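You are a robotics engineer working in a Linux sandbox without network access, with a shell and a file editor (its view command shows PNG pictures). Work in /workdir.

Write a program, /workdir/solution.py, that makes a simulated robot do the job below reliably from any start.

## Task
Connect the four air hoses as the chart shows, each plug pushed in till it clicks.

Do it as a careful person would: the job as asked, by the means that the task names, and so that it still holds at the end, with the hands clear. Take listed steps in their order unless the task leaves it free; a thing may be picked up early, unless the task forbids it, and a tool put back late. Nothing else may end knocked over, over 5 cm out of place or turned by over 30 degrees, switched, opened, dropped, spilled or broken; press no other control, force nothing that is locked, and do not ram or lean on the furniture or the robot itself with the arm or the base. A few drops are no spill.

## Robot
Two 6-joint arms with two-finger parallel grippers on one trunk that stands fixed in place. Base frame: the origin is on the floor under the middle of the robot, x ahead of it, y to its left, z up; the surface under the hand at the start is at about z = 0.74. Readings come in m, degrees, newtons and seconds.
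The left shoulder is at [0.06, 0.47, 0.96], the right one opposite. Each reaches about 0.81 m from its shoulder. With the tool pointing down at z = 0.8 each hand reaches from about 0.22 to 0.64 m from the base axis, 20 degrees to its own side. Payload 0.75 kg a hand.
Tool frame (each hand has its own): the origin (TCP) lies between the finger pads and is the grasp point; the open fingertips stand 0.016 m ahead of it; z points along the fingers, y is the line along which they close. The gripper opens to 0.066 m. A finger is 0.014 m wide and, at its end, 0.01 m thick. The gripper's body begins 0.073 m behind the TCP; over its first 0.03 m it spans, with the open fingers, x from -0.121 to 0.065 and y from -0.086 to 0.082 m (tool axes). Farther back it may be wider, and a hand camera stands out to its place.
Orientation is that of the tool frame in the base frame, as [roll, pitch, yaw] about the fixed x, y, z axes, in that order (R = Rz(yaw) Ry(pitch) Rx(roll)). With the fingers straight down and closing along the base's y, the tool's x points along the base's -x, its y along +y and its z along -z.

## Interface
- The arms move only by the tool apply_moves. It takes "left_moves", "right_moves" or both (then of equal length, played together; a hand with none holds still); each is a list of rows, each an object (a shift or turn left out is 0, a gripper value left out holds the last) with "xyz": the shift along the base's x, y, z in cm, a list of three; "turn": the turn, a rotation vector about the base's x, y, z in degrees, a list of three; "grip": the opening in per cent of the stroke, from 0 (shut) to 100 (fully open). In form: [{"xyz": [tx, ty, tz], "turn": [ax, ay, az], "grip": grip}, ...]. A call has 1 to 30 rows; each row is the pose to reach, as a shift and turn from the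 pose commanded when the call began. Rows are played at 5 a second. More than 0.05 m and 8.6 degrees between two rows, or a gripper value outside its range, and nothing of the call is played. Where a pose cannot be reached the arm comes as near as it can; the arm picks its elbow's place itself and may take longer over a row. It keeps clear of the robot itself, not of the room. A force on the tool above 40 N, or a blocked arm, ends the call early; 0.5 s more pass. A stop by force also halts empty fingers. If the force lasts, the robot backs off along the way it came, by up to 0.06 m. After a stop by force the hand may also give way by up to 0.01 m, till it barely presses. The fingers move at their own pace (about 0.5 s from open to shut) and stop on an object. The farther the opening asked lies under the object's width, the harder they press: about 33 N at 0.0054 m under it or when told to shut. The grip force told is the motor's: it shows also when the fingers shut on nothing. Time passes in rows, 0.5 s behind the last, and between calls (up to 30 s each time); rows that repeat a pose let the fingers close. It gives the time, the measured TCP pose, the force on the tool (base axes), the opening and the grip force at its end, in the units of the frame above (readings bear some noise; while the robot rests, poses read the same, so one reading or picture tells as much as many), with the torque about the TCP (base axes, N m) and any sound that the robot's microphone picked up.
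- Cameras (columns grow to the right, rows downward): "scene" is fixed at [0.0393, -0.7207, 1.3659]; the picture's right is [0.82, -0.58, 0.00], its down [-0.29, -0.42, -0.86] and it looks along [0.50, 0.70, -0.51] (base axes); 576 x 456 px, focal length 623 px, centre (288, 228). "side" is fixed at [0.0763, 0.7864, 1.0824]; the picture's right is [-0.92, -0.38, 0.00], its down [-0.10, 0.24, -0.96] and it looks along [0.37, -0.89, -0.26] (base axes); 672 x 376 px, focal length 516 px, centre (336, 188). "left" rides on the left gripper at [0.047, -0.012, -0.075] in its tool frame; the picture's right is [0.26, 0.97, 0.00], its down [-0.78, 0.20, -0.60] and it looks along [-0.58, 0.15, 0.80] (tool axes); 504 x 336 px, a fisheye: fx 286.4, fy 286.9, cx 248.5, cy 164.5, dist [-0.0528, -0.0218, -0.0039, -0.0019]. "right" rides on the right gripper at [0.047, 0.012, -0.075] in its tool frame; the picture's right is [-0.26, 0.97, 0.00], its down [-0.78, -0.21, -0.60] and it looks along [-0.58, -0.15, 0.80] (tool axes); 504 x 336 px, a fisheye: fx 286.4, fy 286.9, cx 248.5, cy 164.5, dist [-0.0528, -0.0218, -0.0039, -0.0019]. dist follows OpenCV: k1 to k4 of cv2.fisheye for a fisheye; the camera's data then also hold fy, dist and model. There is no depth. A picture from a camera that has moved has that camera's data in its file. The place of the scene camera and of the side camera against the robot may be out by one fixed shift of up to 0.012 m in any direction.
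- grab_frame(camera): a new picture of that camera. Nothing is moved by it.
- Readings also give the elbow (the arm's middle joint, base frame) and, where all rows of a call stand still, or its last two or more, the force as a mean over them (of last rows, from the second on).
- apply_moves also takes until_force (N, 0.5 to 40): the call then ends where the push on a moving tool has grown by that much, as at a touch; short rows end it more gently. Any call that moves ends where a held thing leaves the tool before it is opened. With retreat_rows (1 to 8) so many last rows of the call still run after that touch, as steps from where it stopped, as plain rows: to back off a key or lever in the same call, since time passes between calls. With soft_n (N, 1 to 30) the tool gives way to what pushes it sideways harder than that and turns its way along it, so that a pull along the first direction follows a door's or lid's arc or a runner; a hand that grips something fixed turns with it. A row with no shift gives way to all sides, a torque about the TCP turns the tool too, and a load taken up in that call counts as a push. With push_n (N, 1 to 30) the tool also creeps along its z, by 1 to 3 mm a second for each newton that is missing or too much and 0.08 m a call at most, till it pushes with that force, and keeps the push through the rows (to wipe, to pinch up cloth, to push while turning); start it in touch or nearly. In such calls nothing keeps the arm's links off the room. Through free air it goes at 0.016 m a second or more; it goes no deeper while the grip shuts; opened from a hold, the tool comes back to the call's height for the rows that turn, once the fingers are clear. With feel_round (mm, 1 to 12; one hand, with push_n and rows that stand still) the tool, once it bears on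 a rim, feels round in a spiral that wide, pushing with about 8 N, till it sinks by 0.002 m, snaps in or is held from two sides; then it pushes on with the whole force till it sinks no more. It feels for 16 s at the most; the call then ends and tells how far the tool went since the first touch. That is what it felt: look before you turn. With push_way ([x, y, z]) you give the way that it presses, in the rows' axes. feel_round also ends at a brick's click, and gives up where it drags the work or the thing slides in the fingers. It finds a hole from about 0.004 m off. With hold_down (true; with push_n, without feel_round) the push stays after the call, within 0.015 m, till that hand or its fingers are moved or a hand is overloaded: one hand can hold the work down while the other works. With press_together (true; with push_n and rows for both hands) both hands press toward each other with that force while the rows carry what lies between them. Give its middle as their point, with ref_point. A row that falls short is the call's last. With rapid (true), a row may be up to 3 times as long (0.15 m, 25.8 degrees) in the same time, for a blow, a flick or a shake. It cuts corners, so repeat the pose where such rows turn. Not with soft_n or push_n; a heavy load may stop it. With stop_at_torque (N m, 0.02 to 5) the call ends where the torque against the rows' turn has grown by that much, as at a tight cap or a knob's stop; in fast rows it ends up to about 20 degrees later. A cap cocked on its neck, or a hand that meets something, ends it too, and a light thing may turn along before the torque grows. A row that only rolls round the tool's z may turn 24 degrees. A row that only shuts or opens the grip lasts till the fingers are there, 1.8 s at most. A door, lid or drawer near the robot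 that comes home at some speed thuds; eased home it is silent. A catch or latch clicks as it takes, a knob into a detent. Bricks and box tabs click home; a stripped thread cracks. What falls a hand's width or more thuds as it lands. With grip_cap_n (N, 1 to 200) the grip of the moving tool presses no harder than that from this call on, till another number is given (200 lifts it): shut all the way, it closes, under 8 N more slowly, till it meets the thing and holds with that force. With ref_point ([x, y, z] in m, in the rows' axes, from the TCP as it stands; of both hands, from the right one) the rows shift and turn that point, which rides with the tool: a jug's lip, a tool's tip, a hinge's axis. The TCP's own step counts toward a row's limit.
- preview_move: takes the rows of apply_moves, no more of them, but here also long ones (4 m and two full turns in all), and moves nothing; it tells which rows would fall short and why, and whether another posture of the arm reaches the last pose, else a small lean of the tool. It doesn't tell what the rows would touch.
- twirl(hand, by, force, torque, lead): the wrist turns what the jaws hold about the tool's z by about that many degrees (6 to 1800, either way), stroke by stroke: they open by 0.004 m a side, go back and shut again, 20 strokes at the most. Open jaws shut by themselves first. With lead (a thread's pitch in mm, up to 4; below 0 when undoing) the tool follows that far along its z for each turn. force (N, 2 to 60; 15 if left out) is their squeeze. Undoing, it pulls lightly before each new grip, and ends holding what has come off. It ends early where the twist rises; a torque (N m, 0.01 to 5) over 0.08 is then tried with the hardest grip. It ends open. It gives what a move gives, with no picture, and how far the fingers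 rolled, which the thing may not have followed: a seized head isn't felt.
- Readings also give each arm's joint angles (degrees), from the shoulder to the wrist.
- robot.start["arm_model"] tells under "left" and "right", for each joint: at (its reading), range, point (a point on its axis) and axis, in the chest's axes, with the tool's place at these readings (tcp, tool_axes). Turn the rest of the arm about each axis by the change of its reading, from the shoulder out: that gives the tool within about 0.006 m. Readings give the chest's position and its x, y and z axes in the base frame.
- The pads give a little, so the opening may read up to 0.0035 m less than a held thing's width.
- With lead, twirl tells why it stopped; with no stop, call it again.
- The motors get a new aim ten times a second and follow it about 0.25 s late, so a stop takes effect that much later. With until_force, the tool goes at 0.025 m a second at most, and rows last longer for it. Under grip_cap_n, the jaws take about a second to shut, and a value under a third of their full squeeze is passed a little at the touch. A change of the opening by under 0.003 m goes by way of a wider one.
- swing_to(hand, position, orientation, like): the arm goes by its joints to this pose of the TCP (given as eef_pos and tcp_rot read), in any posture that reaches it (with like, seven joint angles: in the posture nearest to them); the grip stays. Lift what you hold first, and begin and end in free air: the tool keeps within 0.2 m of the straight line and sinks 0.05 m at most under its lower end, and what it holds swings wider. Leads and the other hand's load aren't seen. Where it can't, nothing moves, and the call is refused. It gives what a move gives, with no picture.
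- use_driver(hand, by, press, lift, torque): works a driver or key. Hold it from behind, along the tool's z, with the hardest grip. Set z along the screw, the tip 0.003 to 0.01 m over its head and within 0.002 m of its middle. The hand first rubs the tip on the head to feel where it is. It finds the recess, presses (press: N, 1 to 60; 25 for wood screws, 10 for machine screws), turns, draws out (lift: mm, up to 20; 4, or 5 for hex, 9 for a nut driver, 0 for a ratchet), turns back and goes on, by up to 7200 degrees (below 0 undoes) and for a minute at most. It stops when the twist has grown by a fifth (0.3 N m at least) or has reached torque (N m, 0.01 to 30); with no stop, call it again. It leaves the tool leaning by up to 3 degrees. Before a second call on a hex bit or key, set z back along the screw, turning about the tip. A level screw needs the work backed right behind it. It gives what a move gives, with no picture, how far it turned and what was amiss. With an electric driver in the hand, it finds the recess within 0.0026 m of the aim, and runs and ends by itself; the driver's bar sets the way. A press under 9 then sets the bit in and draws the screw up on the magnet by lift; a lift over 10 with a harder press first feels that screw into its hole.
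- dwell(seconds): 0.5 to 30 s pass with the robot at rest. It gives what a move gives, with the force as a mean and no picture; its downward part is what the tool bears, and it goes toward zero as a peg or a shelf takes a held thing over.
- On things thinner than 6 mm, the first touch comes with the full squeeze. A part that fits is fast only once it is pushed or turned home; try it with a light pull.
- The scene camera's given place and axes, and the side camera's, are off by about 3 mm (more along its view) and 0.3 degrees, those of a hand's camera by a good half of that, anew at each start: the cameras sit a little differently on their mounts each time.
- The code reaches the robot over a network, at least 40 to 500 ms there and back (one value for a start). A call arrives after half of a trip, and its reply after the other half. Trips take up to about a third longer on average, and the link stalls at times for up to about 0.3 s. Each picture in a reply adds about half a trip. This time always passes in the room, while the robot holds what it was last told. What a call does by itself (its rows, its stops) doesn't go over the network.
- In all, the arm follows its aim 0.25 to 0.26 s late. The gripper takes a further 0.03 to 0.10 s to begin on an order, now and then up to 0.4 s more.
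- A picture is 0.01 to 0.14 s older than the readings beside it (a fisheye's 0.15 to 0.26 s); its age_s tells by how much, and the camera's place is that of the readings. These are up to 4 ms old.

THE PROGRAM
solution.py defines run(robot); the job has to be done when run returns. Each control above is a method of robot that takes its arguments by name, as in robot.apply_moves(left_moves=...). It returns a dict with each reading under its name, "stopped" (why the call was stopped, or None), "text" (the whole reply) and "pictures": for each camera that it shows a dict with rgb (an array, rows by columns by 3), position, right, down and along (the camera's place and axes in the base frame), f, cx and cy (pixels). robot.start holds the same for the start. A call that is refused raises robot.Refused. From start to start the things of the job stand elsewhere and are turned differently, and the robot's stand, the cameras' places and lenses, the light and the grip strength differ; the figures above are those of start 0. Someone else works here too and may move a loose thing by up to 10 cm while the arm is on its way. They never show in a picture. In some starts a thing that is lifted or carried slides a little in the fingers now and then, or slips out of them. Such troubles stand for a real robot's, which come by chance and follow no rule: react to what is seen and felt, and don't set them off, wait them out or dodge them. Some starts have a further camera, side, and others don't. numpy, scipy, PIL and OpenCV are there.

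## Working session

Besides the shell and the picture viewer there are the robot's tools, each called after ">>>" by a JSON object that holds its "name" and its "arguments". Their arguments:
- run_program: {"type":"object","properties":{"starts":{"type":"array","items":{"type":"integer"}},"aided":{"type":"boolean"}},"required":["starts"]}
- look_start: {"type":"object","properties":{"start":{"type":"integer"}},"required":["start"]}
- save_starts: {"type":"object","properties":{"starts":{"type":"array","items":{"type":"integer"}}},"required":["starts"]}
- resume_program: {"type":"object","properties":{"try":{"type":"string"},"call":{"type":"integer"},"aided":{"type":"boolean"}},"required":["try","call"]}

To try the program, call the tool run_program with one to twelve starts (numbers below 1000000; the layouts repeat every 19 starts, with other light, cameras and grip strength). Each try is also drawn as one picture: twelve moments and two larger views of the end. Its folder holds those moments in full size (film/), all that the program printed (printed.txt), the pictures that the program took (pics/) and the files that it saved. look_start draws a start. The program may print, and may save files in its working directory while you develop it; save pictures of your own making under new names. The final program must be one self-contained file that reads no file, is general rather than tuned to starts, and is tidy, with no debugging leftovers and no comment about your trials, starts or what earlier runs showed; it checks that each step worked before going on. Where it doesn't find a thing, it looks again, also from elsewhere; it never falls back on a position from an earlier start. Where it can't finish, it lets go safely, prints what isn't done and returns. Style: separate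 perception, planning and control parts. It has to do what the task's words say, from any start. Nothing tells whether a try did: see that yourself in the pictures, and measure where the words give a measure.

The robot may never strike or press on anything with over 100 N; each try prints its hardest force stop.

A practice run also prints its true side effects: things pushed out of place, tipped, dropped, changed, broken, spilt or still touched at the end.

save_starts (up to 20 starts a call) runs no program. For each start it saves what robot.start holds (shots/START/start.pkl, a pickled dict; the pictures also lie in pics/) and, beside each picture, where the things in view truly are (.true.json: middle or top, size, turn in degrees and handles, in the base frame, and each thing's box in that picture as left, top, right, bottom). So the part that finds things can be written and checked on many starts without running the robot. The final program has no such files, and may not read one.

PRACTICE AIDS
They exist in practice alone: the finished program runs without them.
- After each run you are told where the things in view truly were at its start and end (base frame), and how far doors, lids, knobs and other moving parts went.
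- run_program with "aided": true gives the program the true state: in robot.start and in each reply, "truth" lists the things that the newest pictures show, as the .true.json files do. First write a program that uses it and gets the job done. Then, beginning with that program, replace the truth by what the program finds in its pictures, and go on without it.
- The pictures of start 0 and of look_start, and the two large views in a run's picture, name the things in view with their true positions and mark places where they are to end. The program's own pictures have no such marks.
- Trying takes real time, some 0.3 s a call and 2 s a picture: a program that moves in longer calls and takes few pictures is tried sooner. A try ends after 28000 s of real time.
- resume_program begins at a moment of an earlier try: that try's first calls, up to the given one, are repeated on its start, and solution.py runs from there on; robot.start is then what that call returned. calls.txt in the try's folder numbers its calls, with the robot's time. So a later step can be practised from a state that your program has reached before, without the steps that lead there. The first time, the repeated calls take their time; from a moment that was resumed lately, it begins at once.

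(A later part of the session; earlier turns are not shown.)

```bash
cd /workdir && cat src/p4_planning.py
```

```text
# ======================================================================================
# Planning
# ======================================================================================

STAND_OFF = 0.018
CARRY_Z = TABLE_Z + 0.08
HOVER = 0.065
PLATFORM = np.array([[(-0.5, -0.7, 0.0), (0.185, 0.7, 0.845)]])
CHART_ZONE = np.array([[(0.085, -0.6, -0.04), (0.4, 0.6, 0.3)]])


def box_edges(low, high, spacing=0.009):
    """Points along the twelve edges of a box."""
    axes = [np.linspace(a, b, int((b - a) / spacing) + 2) for a, b in zip(low, high)]
    points = np.array(list(itertools.product(*axes)))
    return points[((points == low) | (points == high)).sum(axis=1) >= 2]


HAND_POINTS = np.vstack([box_edges(low, high) for low, high in HAND_BOXES])


@functools.lru_cache(maxsize=32)
def finger_points(opening):
    sections = [finger_sections(opening, side) for side in (-1, 1)]
    return np.vstack([np.linspace(a, b, 5).reshape(-1, 3) for finger in sections
                      for a, b in zip(finger, finger[1:])])


def gap_to_boxes(points, boxes):
    """The least distance between the points and the boxes; below zero if a point is inside."""
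    outside = np.maximum(boxes[:, 0] - points[:, None], points[:, None] - boxes[:, 1])
    return np.sqrt((np.maximum(outside, 0) ** 2).sum(axis=2).min()) or outside.max(axis=2).min()


def backed(tool, length):
    """The tool drawn back along its fingers."""
    return moved(tool, -length * tool[:3, 2])


def patch(x_range, y_range):
    """Points that cover a rectangle in a plug's level plane."""
    xs, ys = np.meshgrid(np.arange(*x_range, 0.002), np.arange(*y_range, 0.002))
    return np.c_[xs.ravel(), ys.ravel(), np.zeros(xs.size)]


SPOT_CORE = patch((-0.024, 0.026), (-0.022, 0.023))
SPOT_SURROUND = patch((-0.06, 0.036), (-0.034, 0.035))[::3]


@dataclass(frozen=True)
class Part:
    """What the fingers close on: how far ahead of the TCP its middle comes to lie, between which
    widths the opening then reads, and the rolls and skews (degrees) that the hand may have."""
    name: str
    depth: float
    widths: tuple
    slants: tuple


SIDES = Part("barrel", 0.009, (0.0135, 0.018),
             (*itertools.product((0, 7, -7, 14, -14), (0, 15, -15, 180, 165, -165)), (21, 0), (-21, 0)))
ENDS = Part("barrel's ends", 0.0195, (0.025, 0.031),
            (*itertools.product((0,), (90, 78, 102, -90, -78, -102)),))
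HOSE = Part("hose", 0.009, (0.001, 0.006),
            (*itertools.product((0, 7, -7), (0, 20, -20, 180, 160, -160)),))


@dataclass
class Grip:
    """A part that lies on the table, the opening with which the fingers come down round it, and
    how high their tips stay above the table."""
    part: Part
    pose: np.ndarray
    opening: float
    rise: float = 0.001
    cost: float = 0.0

    def tool(self, lean, roll=0, skew=0):
        axes = tool_axes(heading(self.pose) + np.radians(skew), *np.radians([lean, roll]))
        tool = frame(axes, self.pose[:3, 3] - self.part.depth * axes[:, 2])
        lowest = carry(tool, finger_points(0))[:, 2].min()
        return backed(tool, max(0, TABLE_Z + self.rise - lowest) / -axes[2, 2])

    def finger_room(self, side):
        """Points on the table where the finger on this side comes down and closes."""
        room = patch((-0.013, 0.012), (self.part.widths[1] / 2 + 0.0015, self.opening / 2 + 0.005))
        return carry(self.pose, room * (1, side, 1))


def barrel_grip(pose, opening=0.031, **options):
    return Grip(SIDES, ahead_of(pose, -0.002), opening, **options)


@functools.lru_cache
def usual_hold(lean=28):
    """A plug's pose in the tool's frame after a square grasp."""
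    pose = lying_pose(0, 0, 0)
    return squared(inverse(barrel_grip(pose).tool(lean)) @ pose)


@dataclass
class Grasp:
    """A grip with the hand's lean, roll and skew; direct if the hand can go on to the plug's port."""
    hand: str
    grip: Grip
    angles: tuple
    direct: bool
    cost: float = 0.0

    def tool(self):
        return self.grip.tool(*self.angles)

    def hold(self, plug):
        return Hold(self.hand, self.tool, self.grip.part, plug)

    def likeness(self, other):
        """From 0 to 1: how much two grasps have in common."""
        if self.grip.part is not other.grip.part:
            return 0
        alike = (self.grip.opening == other.grip.opening, self.angles == other.angles)
        return 0.4 + (self.hand == other.hand) * np.dot((0.2, 0.4), alike)


@dataclass
class Step:
    plug: Plug
    grasp: Grasp


class Hold:
    """A plug in the hand, taken with the tool at the pose tool. Its poses in the tool's frame are
    resting, as it lay, and pose, as last seen. It is firm if it can be pushed into a port, snared
    if a hose is between the fingers with it, and doubtful if it may be caught on something else."""

    def __init__(self, hand, tool, part, plug):
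        self.hand, self.tool, self.part, self.plug = hand, tool, part, plug
        self.resting = self.pose = (squared if part is SIDES else np.copy)(inverse(tool) @ plug.pose)
        self.firm = self.snared = self.doubtful = False


@dataclass
class Approach:
    """A held plug's way into a port, with the hand rolled about the port's axis."""
    fixture: np.ndarray
    port: int
    held: np.ndarray
    roll: float

    def tool(self, depth, aside=(0, 0)):
        plug = port_pose(self.fixture, self.port, depth, self.roll)
        return moved(plug, self.fixture[:3, 1:3] @ aside) @ inverse(self.held)

    def tip(self, tool):
        """Where the plug's tip is, from the middle of the port's mouth."""
        return carry(inverse(self.fixture) @ tool @ self.held, PLUG_TIP * X) - PORT_Y[self.port] * Y

    def entered(self, tool):
        return self.tip(tool)[0] > 0.0045


class Planner:
    LEANS = (28, 35, 22, 16, 8, 0)
    HAND_OVER_COST = 4
    # How far a way rises over its ends, and how far it draws back from the fixture meanwhile.
    DETOURS = ((0, 0), (0.03, 0), (0, 0.04), (0.03, 0.04), (0.06, 0), (0.06, 0.05), (0.1, 0), (0.15, 0),
               (0.15, 0.06))

    def __init__(self, calibration, bench):
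        self.calibration, self.bench = calibration, bench
        self.failures, self.laid_down, self.handed_over = [], [], None
        self.first_headings = {}

    def note(self, step, failed, laid_down):
        """Remember how a step went."""
        self.failures += [step] * failed
        self.laid_down += [step.plug.port] * laid_down
        self.handed_over = step.plug.port if laid_down and not failed else None

    # --- reach and clearance ---

    def reaches(self, hand, tool, tight=False):
        """Whether the arm has this pose inside its range, neither stretched nor at a straight wrist."""
        joints = self.calibration.joints(hand, tool)
        limits = self.calibration.chains[hand].limits + np.radians([2.5, -2.5])
        _, _, elbow, forearm, bend, _ = np.degrees(joints)
        return (np.all((joints > limits[:, 0]) & (joints < limits[:, 1])) and abs(forearm) < 125
                and elbow > (28 if tight else 36) and bend > (10 if tight else 14))

    def clearance(self, tool, opening, ignored=None):
        """How far the hand stays from the fixture, the chart, the robot's platform and the plugs."""
        fingers, body = carry(tool, finger_points(opening)), carry(tool, HAND_POINTS)
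        points = np.vstack([fingers, body])
        local = carry(inverse(self.calibration.fixture), points)
        boxes = [FIXTURE_BOXES, CHART_ZONE] + [
            [[(-0.04, PORT_Y[port] - 0.008, -0.008), (0, PORT_Y[port] + 0.008, 0.008)]]
            for port in self.bench.home]
        gaps = [gap_to_boxes(local, np.vstack(boxes)), gap_to_boxes(points, PLATFORM),
                body[:, 2].min() - TABLE_Z - 0.018]
        for plug in self.bench.loose:
            if plug is not ignored and distance(plug.pose, tool) < 0.09:
                gaps.append(0.002 + gap_to_boxes(carry(inverse(plug.pose), fingers), np.array(
                    [[(PLUG_TAIL, -0.008, -0.008), (PLUG_TIP - 0.004, 0.008, 0.008)]])))
        return min(gaps)

    def highest(self, hand, tool, most):
        """The pose raised as far as the hand reaches, up to this much."""
        poses = [moved(tool, rise * Z) for rise in np.linspace(most, 0, 6)]
        return next((pose for pose in poses if self.reaches(hand, pose, tight=True)), tool)

    def keeps_hose_free(self, hold, goal):
        """Whether the wrist gets to the goal the way round that doesn't wind the hose about the fingers."""
        slack = turn(Z, self.first_headings.get(hold.plug.colour, 0) / 3) @ X

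        def winding(tool):
            joints = self.calibration.joints(hold.hand, tool)
            axes = self.calibration.chains[hold.hand].posture(joints)[1]
            return axes[:, 2] @ joints - angle_about(Z, slack, (tool @ hold.resting)[:3, 0])

        return abs(winding(goal) - winding(hold.tool)) < np.pi

    def route(self, hand, start, goal, opening, load=None, height=0.0):
        """Joint readings to pass between two tool poses, at this height or as low as is clear.

        Near its ends a way may be as narrow as they are. None if no way is clear.
        """
        def room(tool):
            return min(self.clearance(tool, opening), self._load_clearance(tool, load) + 0.008)

        def is_clear(tool):
            needed = min(0.012, *(gap - 0.002 + 0.05 * distance(tool, end) for end, gap in ends))
            return tool[2, 3] > floor and room(tool) > needed

        ends = [(start, room(start)), (goal, room(goal))]
        floor = min(start[2, 3], goal[2, 3], TABLE_Z + 0.08) - 0.012
        for rise, back in self.DETOURS if ends[1][1] > 0 else ():
            level = max(start[2, 3], goal[2, 3], height) + rise if rise or back else height
            over = [moved(end, (-back, 0, max(0, level - end[2, 3]))) for end, _ in ends] * bool(level)
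            path = [self.calibration.joints(hand, pose) for pose in (start, *over, goal)]
            if all(is_clear(self.calibration.tool(hand, joints)) for first, second in zip(path, path[1:])
                   for joints in np.linspace(first, second, 12)):
                return path[1:]
        return None

    def _load_clearance(self, tool, load):
        if load is None:
            return np.inf
        points = carry(inverse(self.calibration.fixture) @ tool @ load, PLUG_POINTS)
        return gap_to_boxes(points, FIXTURE_BOXES)

    # --- insertions ---

    def approach(self, hand, port, held, tight=False, first_roll=0.0):
        """The least rolled way in which this hand can put the held plug into the port, or None."""
        for roll in [first_roll, *np.radians([0, 8, -8, 16, -16, 24, -24] + [30, -30] * tight)]:
            approach = Approach(self.calibration.fixture, port, held, roll)
            home, outside = approach.tool(NIPPLE_LENGTH), approach.tool(-STAND_OFF)
            poses = (approach.tool(NIPPLE_LENGTH + 0.004), outside, moved(outside, 0.04 * Z))
            if (all(self.reaches(hand, pose, tight) for pose in poses)
                    and min(self.clearance(backed(home, back), 0.026) for back in (0, 0.02))
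                    > (0.001 if tight else 0.003)):
                return approach
        return None

    def approach_with(self, hold, tight=False):
        """The way into its port for a plug as it is held, or None."""
        approach = self.approach(hold.hand, hold.plug.port, hold.pose, tight)
        return approach if approach and self.keeps_hose_free(hold, approach.tool(0)) else None

    def strongest_approach(self, port):
        """The hand that reaches a seated plug with its elbow bent the most, and its approach."""
        def elbow(choice):
            hand, approach = choice
            return self.calibration.joints(hand, approach.tool(0))[2] if approach else -np.inf

        return max(((hand, self.approach(hand, port, usual_hold(), True)) for hand in HANDS), key=elbow)

    # --- grasps ---

    def _grips(self, plug):
        """A plug can be taken across its barrel or, where there is no room, along it or by its hose."""
        grips, pieces = [], self.bench.hose_behind(plug)
        if plug in self.bench.loose:
            grips = [barrel_grip(plug.pose), barrel_grip(plug.pose, 0.024, cost=0.6),
                     barrel_grip(plug.pose, 0.028, rise=0.0045, cost=1.2),
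                     Grip(ENDS, plug.pose, 0.037, cost=2)]
            pieces += [flattened(ahead_of(plug.pose, -0.045), HOSE_RADIUS)] * bool(plug.lead > 0.5)
        grips += [Grip(HOSE, piece, 0.02, -0.001, 3 + 20 * distance(piece, plug.pose)) for piece in pieces]
        for grip in grips:
            grip.cost += self._crowding(grip)
        return grips

    def _crowding(self, grip):
        """A cost for hoses that lie where the fingers go; the highest for one that runs across."""
        sides = [self.bench.clutter(grip.finger_room(side)) for side in (-1, 1)]
        if grip.part is ENDS:
            return 0.5 * self._crowding(barrel_grip(grip.pose)) * (min(sides) > 0.05)
        return min(8, 30 * sum(sides)) * (1 if grip.rise < 0.004 else 0.5) + 6 * (min(sides) > 0.05)

    def _grasps(self, hand, plug):
        """All grasps of a plug with their costs, whether there is room for them or not."""
        failures = [step.grasp for step in self.failures if step.plug.port == plug.port]
        hand_over = self.HAND_OVER_COST + 2 * self.laid_down.count(plug.port)
        grips = self._grips(plug)
        for lean in self.LEANS:
            approach = self.approach(hand, plug.port, usual_hold(lean))
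            for grip in grips:
                for roll, skew in grip.part.slants:
                    direct = bool(approach) and grip.part is SIDES and skew == 0 and abs(roll) < 15
                    askew = abs((skew + 45) % 90 - 45)
                    cost = (grip.cost + abs(lean - 28) / 20 + (abs(roll) / 9) ** 1.5 + askew / 7
                            + 3 * (abs(skew) > 135) + (3 * abs(approach.roll) if direct else hand_over))
                    grasp = Grasp(hand, grip, (lean, roll, skew), direct, cost)
                    grasp.cost += 2.7 * sum(map(grasp.likeness, failures))
                    yield grasp

    def best_grasp(self, hand, plug, like=None):
        """The easiest grasp or None; one like an earlier one is kept unless another is clearly better."""
        def kept(grasp):
            return (like is not None and grasp.likeness(like) > 0.7
                    and distance(grasp.grip.pose, like.grip.pose) < 0.02)

        for grasp in sorted(self._grasps(hand, plug), key=lambda grasp: grasp.cost - 1.5 * kept(grasp)):
            poses = [backed(grasp.tool, back) for back in (0, HOVER, 0.03)]
            if (all(self.reaches(hand, pose, kept(grasp)) for pose in poses[:2])
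                    and all(self.clearance(pose, grasp.grip.opening, plug) > 0.0035 - 0.002 * kept(grasp)
                            for pose in poses)
                    and (not grasp.direct or self.approach_with(grasp.hold(plug), tight=True))):
                return grasp
        return None

    # --- handing over by way of the table ---

    def best_spot(self, hold, shunned=()):
        """Where to lay the held plug down, for a hand to take it squarely and put it into its port."""
        best, best_cost = None, np.inf
        for cost, *place in self._spots(hold):
            if cost >= best_cost:
                break
            spot = lying_pose(*place)
            tool = spot @ inverse(hold.resting)
            if (all(distance(spot, other) > 0.045 for other in shunned)
                    and self.reaches(hold.hand, tool) and self.reaches(hold.hand, moved(tool, 0.07 * Z))
                    and self.clearance(tool, hold.part.widths[1] + 0.012, hold.plug) > 0.012
                    and self.keeps_hose_free(hold, tool)):
                cost += self._cost_to_go_on(spot, hold.plug)
                if cost < best_cost:
                    best, best_cost = spot, cost
        return best

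    def _cost_to_go_on(self, spot, plug):
        """Nothing if a hand can take the plug from this spot to its port, more if it only can take it."""
        able = [hand for hand in HANDS if spot is not None and self._takes_easily(hand, spot, plug)]
        if any(self.approach_with(Hold(hand, spot @ inverse(usual_hold()), SIDES, replace(plug, pose=spot)))
               for hand in able):
            return 0
        return self.HAND_OVER_COST * (1 if able else 3)

    def _spots(self, hold):
        """Free places with their costs, the cheapest first. A loose hold makes a long way costly, and
        a snared plug goes just far enough for the hose to spring off it. A plug that is led by its
        hose may swing, so it keeps well off the table's edge."""
        plug = hold.plug
        others = [other for other in self.bench.loose if other is not plug]
        colours = [colour for colour in COLOURS if colour != plug.colour]
        target = port_pose(self.calibration.fixture, plug.port)
        spots = []
        nearest = self._edge() + (0.15 if hold.part is HOSE else 0.08)
        for x, y in itertools.product(np.arange(nearest, target[0, 3] - 0.015, 0.015),
                                      np.arange(-0.36, 0.37, 0.015)):
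            yaw, strain = self._at_rest(plug, lying_pose(x, y, 0)[:3, 3])
            spot = lying_pose(x, y, yaw)
            if (strain > 10 or any(self._in_the_way(other, plug, spot) for other in others)
                    or hold.snared and not 0.03 < distance(spot, plug.pose) < 0.07):
                continue
            hose = carry(spot, np.outer(np.linspace(-0.14, 0, 12), X))
            cost = ((6 if hold.firm else 16) * distance(spot, plug.pose) + 5 * distance(spot, target) + strain
                    + 0.2 * sum(self._overhang(other.port, spot) for other in others if other.port is not None)
                    + 80 * self.bench.clutter(carry(spot, SPOT_CORE), colours)
                    + 20 * self.bench.clutter(carry(spot, SPOT_SURROUND), colours)
                    + sum(1.5 for other in others if other.colour != plug.colour
                          and np.linalg.norm(hose - other.pose[:3, 3], axis=1).min() < 0.035))
            spots.append((cost, x, y, yaw))
        return sorted(spots)

    def _edge(self):
        return self.calibration.fixture[0, 3] - TABLE_DEPTH

    def _at_rest(self, plug, place):
        """The heading that its hose gives a plug laid down here, and a cost for bending or stretching it."""
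        fixture = self.calibration.fixture
        for port, colour in self.bench.home.items():
            if colour == plug.colour:
                chord = place - carry(port_pose(fixture, port), (-0.035, 0, 0))
                length, way = np.linalg.norm(chord[:2]), np.sign(PORT_Y[plug.port] - PORT_Y[port])
                bend = np.radians(np.interp(length, (0.14, 0.22), (90, 60)))
                strain = 60 * max(0, 0.19 - length, length - (HOSE_LENGTH - 0.12))
                return (np.arctan2(chord[1], chord[0]) - way * bend,
                        strain if way * chord[1] > 0 else np.inf)
        ahead, aside, _ = carry(inverse(plug.pose), place)
        return heading(plug.pose) + np.arctan2(aside, 0.2 + ahead), 15 * max(0, -ahead)

    @staticmethod
    def _in_the_way(other, plug, spot):
        """Whether another plug lies by the spot or, on the same hose, may be dragged there."""
        ahead, aside, _ = carry(inverse(other.pose), spot[:3, 3])
        dragged = other.pose[:3, 0] @ (spot - plug.pose)[:3, 3] * (other.colour == plug.colour)
        nearest = np.clip(ahead, min(0, dragged), max(0, dragged))
        return np.hypot(ahead, aside) < 0.05 or np.hypot(ahead - nearest, aside) < 0.035

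    def _takes_easily(self, hand, spot, plug):
        """Whether the usual grasp is open to this hand even if the plug comes to lie a little off."""
        offsets = ((0.012, 0, 0), (0, -0.012 * SIDE[hand], 0), (0, 0, 0.25), (0, 0, -0.25))
        tools = [lying_pose(*(np.r_[spot[:2, 3], heading(spot)] + offset)) @ inverse(usual_hold())
                 for offset in offsets]
        return all(self.reaches(hand, tool) and self.reaches(hand, backed(tool, HOVER))
                   and self.clearance(tool, 0.031, plug) > 0.005 for tool in tools)

    # --- the order of work ---

    def assign_ports(self, wiring):
        """Give each loose plug a port; the two ends of a hose keep their sides, so that it doesn't curl."""
        for colour, ports in wiring.items():
            plugs = [plug for plug in self.bench.loose if plug.colour == colour]
            free = sorted(set(ports) - set(self.bench.home) - {plug.port for plug in plugs})
            plugs = [plug for plug in plugs if plug.port is None]
            ahead = sum(plug.pose[:3, 0] for plug in plugs) + 0.01 * X
            for plug, port in zip(sorted(plugs, key=lambda plug: plug.pose[:3, 3] @ np.cross(ahead, Z)), free):
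                plug.port = port
                self.first_headings.setdefault(colour, angle_about(Z, X, ahead))

    def next_step(self, wiring):
        """The plug to take next with its grasp, or None."""
        def least_rank(plug):
            return self._patience(plug) - 10 * (plug.port == self.handed_over)

        self.assign_ports(wiring)
        best, best_rank = None, np.inf
        for plug in sorted(self.bench.loose, key=least_rank):
            if least_rank(plug) >= best_rank:
                break
            for grasp in filter(None, (self.best_grasp(hand, plug) for hand in HANDS)):
                rank = 0.05 * grasp.cost + (least_rank(plug) if grasp.direct else self._patience(plug))
                if rank < best_rank and not grasp.direct:
                    rank += 1.5 * self._cost_to_go_on(self.best_spot(grasp.hold(plug)), plug)
                if rank < best_rank:
                    best, best_rank = Step(plug, grasp), rank
        return best

    def tug(self, colour, port):
        """For a plug that is out of sight or reach: a step that draws the far end of its hose
        toward the middle of the table, or None."""
        fixture = self.calibration.fixture
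        root = next((port_pose(fixture, home) for home in self.bench.home if self.bench.home[home] == colour),
                    moved(fixture, -0.12 * X))
        for piece in sorted(self.bench.hose_pieces(colour), key=lambda piece: -distance(piece, root))[:10]:
            piece = piece if piece[:3, 0] @ (piece - root)[:3, 3] > 0 else reversed_pose(piece)
            plug = Plug(colour, flattened(ahead_of(piece, 0.07)), 0.0, np.inf, port)
            for grasp in filter(None, (self.best_grasp(hand, plug) for hand in HANDS)):
                if self.best_spot(grasp.hold(plug)) is not None:
                    return Step(plug, grasp)
        return None

    def _patience(self, plug):
        """How well a plug can wait. Near the fixture a hose will soon cover it, and near the table's
        edge one may push it off. It should wait for a hose on it to go, and for plugs before its port."""
        others = [other for other in self.bench.loose if other.colour != plug.colour]
        room = np.vstack([barrel_grip(plug.pose, 0.028).finger_room(side) for side in (-1, 1)])
        covered = self.bench.clutter(room, {other.colour for other in others})
        tries = [step.plug.port for step in self.failures] + self.laid_down
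        at_risk = self.bench.wanted(plug.colour) == 1 and plug.pose[0, 3] < self._edge() + 0.085
        return (25 * (self.calibration.fixture[0, 3] - plug.pose[0, 3]) + 4 * (plug.port in VALVE_PORTS)
                + min(4, 30 * covered) + sum(self._overhang(plug.port, other.pose) for other in others)
                + 1.5 * tries.count(plug.port) - 6 * at_risk)

    def _overhang(self, port, pose):
        """From 0 to 10: how much a plug in this port, and its hose, hang over a plug that lies here."""
        gap = np.linalg.norm((port_pose(self.calibration.fixture, port) - pose)[:2, 3])
        return np.interp(gap, (0.07, 0.105), (10, 0))
```

```bash
cd /workdir && cat src/p5_control.py
```

```text
# ======================================================================================
# Control
# ======================================================================================

class Setback(Exception):
    """A step that didn't work and may be tried again."""


def attempt(step):
    """Do a step; returns whether it worked, and tells why if it didn't."""
    try:
        step()
    except Setback as setback:
        print(f"Setback: {setback}.")
        return False
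    return True


class Link:
    """The robot, its latest readings, and how many plugs it has heard click in and pop out."""

    def __init__(self, robot):
        self.robot, self.readings, self.clicks, self.pops = robot, robot.start, 0, 0

    def _listen(self, reply):
        heard = " ".join(line for line in reply["text"].splitlines() if line.startswith("heard"))
        self.clicks += "snap" in heard or "click" in heard
        self.pops += "pop" in heard
        return reply

    def move(self, hand, rows):
        """Play rows; returns why they were stopped, or None."""
        try:
            self.readings = self._listen(self.robot.apply_moves(**{hand + "_moves": rows}))
        except self.robot.Refused as refusal:
            return f"refused: {refusal}"
        return self.readings["stopped"]

    def stay(self, hand):
        """Make the pose that is read the commanded one; returns whether the robot did so."""
        try:
            self.readings = self._listen(self.robot.swing_to(
                hand=hand, position=self.readings[hand + "_eef_pos"],
                orientation=self.readings[hand + "_tcp_rot"], like=self.readings[hand + "_joint angles"]))
        except self.robot.Refused:
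            return False
        return not self.readings["stopped"]

    def read_pose(self, hand):
        rotation = Rotation.from_euler("xyz", self.readings[hand + "_tcp_rot"], degrees=True)
        return frame(rotation.as_matrix(), self.readings[hand + "_eef_pos"])


class Arm:
    """Moves one arm to true poses. Its joints sag under load and stop short by their friction,
    so the aim leads the goal by both, and by what the last free move still lacked."""

    SAG = np.radians([0, 0.141, 0.131, 0, 0.5, 0])
    FRICTION = np.radians([0.115, 0.12, 0.4, 0.2, 0.16, 0.2])
    FRICTION_BY_LOAD = np.radians([0, 0.087, 0, 0, 0, 0])
    STIFFNESS = np.array([110, 400, 340, 80, 100, 40])
    STILL = np.radians([0.06, 0.06, 0.08, 0.12, 0.1, 0.15])
    MOST_BIAS = (0.004, np.radians(1.6))  # At the tool, and in a joint.

    def __init__(self, hand, link, calibration):
        self.hand, self.link, self.calibration = hand, link, calibration
        self.chain = calibration.chains[hand]
        self.aim, self.aim_known = self.joints, False
        self.ways, self.bias, self.bias_at = np.zeros(6), np.zeros(6), self.joints
        self.hold = None

    @property
    def joints(self):
        return self.chain.solve(self.link.read_pose(self.hand))

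    @property
    def tool(self):
        return self.calibration.tool(self.hand, self.joints)

    @property
    def opening(self):
        return self.link.readings[self.hand + "_width"]

    @property
    def squeezes(self):
        return self.link.readings[self.hand + "_grasp_force"] > 3

    @property
    def holds(self):
        return self.hold is not None and self.opening > 0.85 * self.hold.part.widths[0]

    @property
    def force(self):
        return np.array(self.link.readings[self.hand + "_wrist_force"])

    def _lead(self, joints):
        load = self.chain.holding_torques(joints)
        return self.SAG * load + self.ways * (self.FRICTION + self.FRICTION_BY_LOAD * np.abs(load))

    def _bias(self, joints):
        return self.bias * np.exp(-(np.abs(joints - self.bias_at)[:3].max() / np.radians(15)) ** 2)

    def _find_aim(self):
        """At the start and after a stop the robot's aim isn't known; set it anew."""
        if not self.aim_known:
            joints = self.joints
            self.aim_known = self.link.stay(self.hand)
            if self.aim_known:
                self.aim = joints

    def follow(self, path, pace=0.03, opening=None, touching=False):
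        """Go through these joint readings in rows of about the length pace."""
        self._find_aim()
        aims, joints, driven = [], self.joints, np.zeros(6, bool)
        for goal in path:
            moving = np.abs(goal - joints) > self.STILL
            self.ways = np.where(moving, np.sign(goal - joints), self.ways)
            joints, driven = np.where(moving, goal, joints), driven | moving
            aims.append(goal + self._lead(goal) + self._bias(goal))
        self._play(aims, pace, opening)
        joints = self.joints
        miss = twist_between(self.chain.forward(joints), self.chain.forward(path[-1]))
        if np.linalg.norm(miss[:3]) > 0.014 or np.linalg.norm(miss[3:]) > np.radians(5):
            self.aim_known = False
            raise Setback(f"the {self.hand} arm didn't get where it should")
        if not touching:
            self._learn(joints, driven)

    def _learn(self, joints, driven):
        lacking, known = self.aim - joints - self._lead(joints), self._bias(joints)
        size = (distance(self.chain.forward(joints), self.chain.forward(joints + lacking)), np.abs(lacking).max())
        lacking /= max(1, *np.divide(size, self.MOST_BIAS))
        self.bias, self.bias_at = known + 0.7 * driven * (lacking - known), joints

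    def line(self, *goals, pace=0.015, **options):
        """Go straight from one true pose to the next."""
        poses = [self.tool]
        for goal in goals:
            start, twist = poses[-1], twist_between(poses[-1], goal)
            count = int(max(np.linalg.norm(twist[:3]) / pace, np.linalg.norm(twist[3:]) / 0.08)) + 1
            poses += [twisted(start, share * twist) for share in np.linspace(0, 1, count + 1)[1:]]
        self.follow([self.calibration.joints(self.hand, pose) for pose in poses[1:]], **options)

    def press(self, *stages):
        """For each pose and force: aim at the pose, and as far beyond as the joints give under the force."""
        self._find_aim()
        aims = []
        for goal, force in stages:
            joints = self.calibration.joints(self.hand, goal)
            give = self.chain.torques(joints, force) / self.STIFFNESS
            aims.append(joints + self._lead(joints) + self._bias(joints) + give)
        self._play(aims, 0.008, None)

    def relax(self, goal):
        self.ways = np.zeros(6)
        self.press((goal, np.zeros(3)))

    def grip(self, opening):
        if self.link.move(self.hand, [{"grip": 100 * opening / FULL_OPENING}] * 2):
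            self.aim_known = False

    def _play(self, aims, pace, opening):
        steps = [step for first, second in zip([self.aim] + aims, aims)
                 for step in self._steps(first, second, pace)]
        for first in range(0, len(steps), 28):
            batch = steps[first:first + 28]
            origin, rows = self.chain.forward(self.aim), []
            for joints in batch + batch[-1:]:
                twist = twist_between(origin, self.chain.forward(joints))
                shift, rotation = twist.reshape(2, 3) @ origin[:3, :3].T
                rows.append({"xyz": (100 * shift).tolist(), "turn": np.degrees(rotation).tolist()})
            if opening is not None:
                rows[0]["grip"] = 100 * opening / FULL_OPENING
            stopped = self.link.move(self.hand, rows)
            if stopped:
                self.aim, self.aim_known = self.joints, False
                raise Setback(f"the {self.hand} arm: {stopped}")
            self.aim = batch[-1]

    def _steps(self, first, second, pace):
        """The aims after first, up to second, close enough together to be rows."""
        poses = [self.chain.forward(joints) for joints in np.linspace(first, second, 9)]
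        twists = np.array([twist_between(a, b) for a, b in zip(poses, poses[1:])]).reshape(-1, 2, 3)
        shift, angle = 8 * np.linalg.norm(twists, axis=2).max(axis=0)
        count = max(shift / pace, angle / np.radians(7.5), np.abs(second - first).max() / np.radians(12))
        return np.linspace(first, second, int(count) + 2)[1:]


class Eyes:
    """Takes pictures with the hand cameras and keeps calibration, chart and bench up to date."""

    MOST_VIEWS = 24

    def __init__(self, link, calibration, chart, bench):
        self.link, self.calibration, self.chart, self.bench = link, calibration, chart, bench
        self.blanks = {hand: Picture(link.robot.start["pictures"][hand], calibration.mount(hand),
                                     np.eye(4), FULL_OPENING) for hand in HANDS}

    def picture(self, arm):
        data = self.link.robot.grab_frame(camera=arm.hand)["pictures"][arm.hand]
        return Picture(data, arm.tool @ self.calibration.mount(arm.hand), arm.tool, arm.opening)

    def imagine(self, hand, tool):
        """A picture that tells what would be in view from this pose, past the open fingers."""
        self.blanks[hand].camera = tool @ self.calibration.mount(hand)
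        return self.blanks[hand]

    def locate(self, arm, picture, taken=()):
        """The fixture's pose as the picture shows it, or None; an empty hand calibrates on it."""
        fixture, spread = self.calibration.fixture, self.calibration.spread(arm.hand, arm.joints)
        doubt, start = np.sqrt(np.diag(spread)[:3].max()), None
        if doubt > 0.003 and not self.bench.home:
            start = match_rings(picture, fixture, spread, 5 if doubt > 0.012 else 2)
            if start is None:
                return None
        fit = fit_face(picture, fixture, 4 * spread, [*self.bench.home, *taken], start)
        if fit is None or fit.edges < 25 or fit.support < 0.6:
            return None
        seen = inverse(picture.camera) @ fit.pose
        if not arm.hold and self.calibration.count(arm.hand) < self.MOST_VIEWS:
            self.calibration.add_view(arm.hand, arm.joints, seen, fit.information)
            picture.tool, picture.camera = arm.tool, arm.tool @ self.calibration.mount(arm.hand)
        return picture.camera @ seen

    def look(self, arm, plates=False, rows=False):
        """Look at the table, and read the plates or the chart's rows if told; returns the plugs seen."""
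        picture = self.picture(arm)
        seen = self.locate(arm, picture)
        if plates and seen is not None:
            self.chart.read_plates(picture, seen)
        if rows and self.calibration.count(arm.hand):
            self.chart.read_rows(picture, self.calibration.fixture)
        if self.calibration.count(arm.hand) < 2:
            return []
        return self.bench.update(picture, self.calibration.fixture)

    def look_at_held(self, arm, just_lifted=False):
        """Measure the arm's hold anew; returns the fixture's pose as seen past the plug, or None."""
        hold, colour = arm.hold, arm.hold.plug.colour
        if not arm.holds:
            raise Setback(f"the {colour} plug slipped out of the fingers")
        if hold.part is not SIDES:
            return None
        picture = self.picture(arm)
        found = find_held_plug(picture, colour, squared(hold.pose), arm.opening)
        hold.pose, hold.firm = found or (hold.pose, False)
        hold.snared |= just_lifted and is_snared(picture, colour, picture.tool @ hold.pose)
        hold.firm &= not hold.snared
        hold.doubtful |= found is None
        for corners in (BARREL, NIPPLE):
            picture.hidden |= grown(picture.silhouette(carry(picture.tool @ hold.pose, corners)), 3)
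        return self.locate(arm, picture)

    def look_at_ports(self, arm, colours):
        """For those of the ports that are well in view: how deep a plug of its colour is in, or None."""
        picture = self.picture(arm)
        seen = self.locate(arm, picture, colours)
        fixture = self.calibration.fixture if seen is None else seen
        return {port: find_seated_plug(picture, colour, fixture, port)
                for port, colour in colours.items() if shows_port(picture, fixture, port)}


class Hands:
    """The arms' skills: going places, picking, laying down and inserting."""

    PARKED = (0.34, 0.36, 0.96, -90, 0)
    NUDGES = 0.001 * np.array([(0, 0.5), (0, 1.2), (0, 0), (0, -0.9), (1.3, 0.4), (-1.3, 0.4)])
    # Depths of the tip and forces along the port. A light push from the first touch on lets the
    # tip slide into the bore; a bare feed would let the soft waist carry it off sideways.
    FEEDS = ((-0.002, 1.5), (-0.0015, 3), (-0.0005, 4), (0.0005, 4), (0.0015, 4.5), (0.003, 5),
             (0.005, 5), (0.007, 5))
    PUSHES = ((0.011, 9), (0.014, 14), (0.014, 19), (0.014, 24))

    def __init__(self, link, calibration, planner, eyes):
        self.link, self.planner, self.eyes = link, planner, eyes
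        self.arms = {hand: Arm(hand, link, calibration) for hand in HANDS}
        # The ports whose plugs have clicked, and those that a taut hose may have pulled at since.
        self.clicked, self.strained = set(), set()

    # --- going places ---

    def go(self, arm, goal, opening=None, height=0.0):
        widest = round(max(arm.opening, opening or 0), 3)
        path = self.planner.route(arm.hand, arm.tool, goal, widest, arm.hold and arm.hold.pose, height)
        if path is None:
            raise Setback(f"there is no clear way for the {arm.hand} hand")
        arm.follow(path, pace=0.02 if arm.hold else 0.04, opening=opening)

    def park(self, hand):
        arm, pose = self.arms[hand], look_out(hand, *self.PARKED)
        if distance(arm.tool, pose) > 0.03:
            self.go(arm, pose, FULL_OPENING)

    def take_turn(self, hand):
        """This hand's arm, with the other one out of its way."""
        self.park(other_hand(hand))
        return self.arms[hand]

    def _carry(self, arm, goal, height):
        """Lift the plug to this height, take it across and lower it to the goal."""
        try:
            self.go(arm, goal, height=height + goal[2, 3] - (goal @ arm.hold.pose)[2, 3])
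        except Setback:
            arm.hold.doubtful = True
            self.strained |= self.clicked
            raise

    # --- picking and laying down ---

    def pick(self, step):
        """Take the step's plug off the table."""
        arm = self.take_turn(step.grasp.hand)
        self.go(arm, backed(step.grasp.tool, HOVER), step.grasp.grip.opening)
        self._regard(arm, step, HOVER)
        arm.line(backed(step.grasp.tool, 0.02), opening=step.grasp.grip.opening)
        self._regard(arm, step, 0.02)
        arm.line(backed(step.grasp.tool, 0.012), step.grasp.tool, pace=0.006,
                 opening=step.grasp.grip.opening, touching=True)
        self._close_on(arm, step.grasp.grip.part, step.plug)
        arm.line(moved(arm.tool, 0.025 * Z), pace=0.008)
        self.eyes.look_at_held(arm, just_lifted=True)

    def _regard(self, arm, step, back):
        """Look at the plug from just behind its grasp, and follow it if it lies elsewhere."""
        plug = step.plug
        for _ in range(3):
            if plug not in self.eyes.look(arm) and step.grasp.grip.part is not HOSE:
                raise Setback(f"the {plug.colour} plug isn't where it was")
            grasp = self.planner.best_grasp(arm.hand, plug, like=step.grasp)
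            if grasp is None:
                raise Setback(f"the {plug.colour} plug can't be grasped as it lies")
            step.grasp, goal = grasp, backed(grasp.tool, back)
            twist = twist_between(arm.tool, goal)
            if np.linalg.norm(twist[:2]) < 0.15 * back + 0.002 and np.linalg.norm(twist[3:]) < 0.15:
                return
            if back < HOVER:
                arm.line(backed(arm.tool, 0.025))
                self.go(arm, backed(goal, 0.025), grasp.grip.opening)
                arm.line(goal)
            else:
                self.go(arm, goal, grasp.grip.opening)
        raise Setback(f"the {plug.colour} plug doesn't stay where it is seen")

    @staticmethod
    def _close_on(arm, part, plug):
        hold = Hold(arm.hand, arm.tool, part, plug)
        arm.grip(0)
        if not part.widths[0] < arm.opening < part.widths[1]:
            raise Setback(f"the fingers closed to {1000 * arm.opening:.1f} mm, "
                          f"not on the {plug.colour} {part.name} alone")
        arm.hold = hold

    def set_aside(self, arm):
        """Lay a held plug down where it can be grasped well or, if it may be caught, where it lay.
        Returns whether one was laid down. One that sticks in a port is left there."""
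        shunned = []
        while arm.holds and len(shunned) < 3 and self._tip(arm)[0] < 0.003:
            spot = None if arm.hold.doubtful else self.planner.best_spot(arm.hold, shunned)
            shunned.append(flattened(arm.hold.plug.pose) if spot is None else spot)
            if attempt(lambda: self._lay_down(arm, shunned[-1])):
                return True
        return False

    def _tip(self, arm):
        """Where the held plug's tip is in the fixture's frame; far off unless it is level with the ports."""
        tip = carry(inverse(self.planner.calibration.fixture) @ arm.tool @ arm.hold.pose, PLUG_TIP * X)
        return tip if abs(tip[2]) < 0.012 and arm.hold.part is SIDES else -X

    def _lay_down(self, arm, spot):
        hold = arm.hold

        def laying_pose():
            tool = spot @ inverse(hold.resting)
            lowest = min(carry(tool, finger_points(hold.part.widths[1]))[:, 2].min() - 0.001,
                         carry(tool @ hold.pose, PLUG_POINTS)[:, 2].min() + 0.002)
            return moved(tool, max(0, TABLE_Z - lowest) * Z)

        if self._tip(arm)[0] > -0.008:
            arm.line(moved(arm.tool, -STAND_OFF * X), pace=0.006)
        height = min(CARRY_Z, TABLE_Z + 0.03 + 0.3 * distance(arm.tool, laying_pose()))
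        self._carry(arm, moved(laying_pose(), 0.022 * Z), height)
        self.eyes.look_at_held(arm)
        arm.line(laying_pose(), pace=0.006, touching=True)
        if arm.tool[2, 3] > laying_pose()[2, 3] + 0.008 and not hold.doubtful:
            arm.line(moved(arm.tool, 0.015 * Z))
            raise Setback(f"something lies under the {hold.plug.colour} plug")
        hold.plug.pose = spot
        self.let_go(arm)

    @staticmethod
    def let_go(arm):
        arm.hold = None
        if arm.squeezes:
            arm.grip(arm.opening + 0.011)
        if arm.tool[2, 3] < TABLE_Z + 0.06:
            arm.line(backed(arm.tool, 0.045))

    # --- inserting ---

    def insert(self, arm, planned):
        """Bring the held plug to its port and push it home; returns whether it clicked."""
        approach = arm.hold.firm and self.planner.approach_with(arm.hold, tight=planned)
        for nudge in self.NUDGES:
            if approach:
                self._come_before_port(arm, approach)
                approach = self._sight(arm, approach)
            if approach:
                arm.line(approach.tool(-0.007, nudge), pace=0.008)
                approach = self._sight(arm, approach)
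            if not approach:
                return False
            self._enter(arm, approach, nudge)
            if approach.entered(arm.tool) and self._latch(arm, approach):
                return True
            arm.line(approach.tool(-STAND_OFF), pace=0.008)
        return False

    def _come_before_port(self, arm, approach):
        """Come from above, so that the hoses that are connected stay under the plug, not ahead of it."""
        before = approach.tool(-STAND_OFF)
        rise = 0.1 if approach.port in VALVE_PORTS else 0.04
        self._carry(arm, self.planner.highest(arm.hand, before, rise), CARRY_Z)
        arm.line(before)

    def _sight(self, arm, earlier):
        """The approach anew, by plug and port as one picture shows them."""
        seen = self.eyes.look_at_held(arm)
        approach = arm.hold.firm and self.planner.approach(arm.hand, earlier.port, arm.hold.pose,
                                                           True, earlier.roll)
        if approach:
            mouths = [carry(fixture, PORT_Y[approach.port] * Y)
                      for fixture in (approach.fixture, earlier.fixture if seen is None else seen)]
            approach.fixture = moved(approach.fixture, mouths[1] - mouths[0])
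        return approach

    def _enter(self, arm, approach, nudge):
        """Feed the tip into the bore."""
        arm.line(approach.tool(-0.0028, nudge), pace=0.0025, touching=True)
        arm.press(*[(approach.tool(depth, nudge), force * approach.fixture[:3, 0])
                    for depth, force in self.FEEDS])

    def _latch(self, arm, approach):
        """Push harder by steps until the plug clicks; returns whether it has clicked."""
        clicks = self.link.clicks
        for depth, force in self.PUSHES:
            pressed = attempt(lambda: arm.press((approach.tool(depth), force * approach.fixture[:3, 0])))
            if not pressed or self.link.clicks > clicks or np.linalg.norm(arm.force) > 35:
                break
        attempt(lambda: arm.relax(approach.tool(min(approach.tip(arm.tool)[0], NIPPLE_LENGTH))))
        if self.link.clicks > clicks:
            self.clicked.add(approach.port)
        self.strained.discard(approach.port)
        return approach.port in self.clicked

    def press_seated(self, plug):
        """Push on a plug that sits in its port. One that hasn't clicked is drawn out and put in again."""
        hand, approach = self.planner.strongest_approach(plug.port)
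        if approach is None:
            raise Setback(f"the seated {plug.colour} plug is out of reach")
        arm, tool = self.take_turn(hand), approach.tool(approach.tip(plug.pose @ inverse(approach.held))[0])
        self.go(arm, backed(tool, HOVER), 0.03)
        arm.line(backed(tool, 0.02))
        arm.line(tool, pace=0.006)
        self._close_on(arm, SIDES, plug)
        if not self._latch(arm, approach):
            arm.line(approach.tool(-STAND_OFF), pace=0.008)
            self.eyes.look_at_held(arm)
            self.insert(arm, True)


def look_out(hand, x, y, z, yaw, lean):
    """A pose to look from, given for the left hand and mirrored for the right one."""
    return frame(tool_axes(*np.radians([SIDE[hand] * yaw, lean])), (x, SIDE[hand] * y, z))
```

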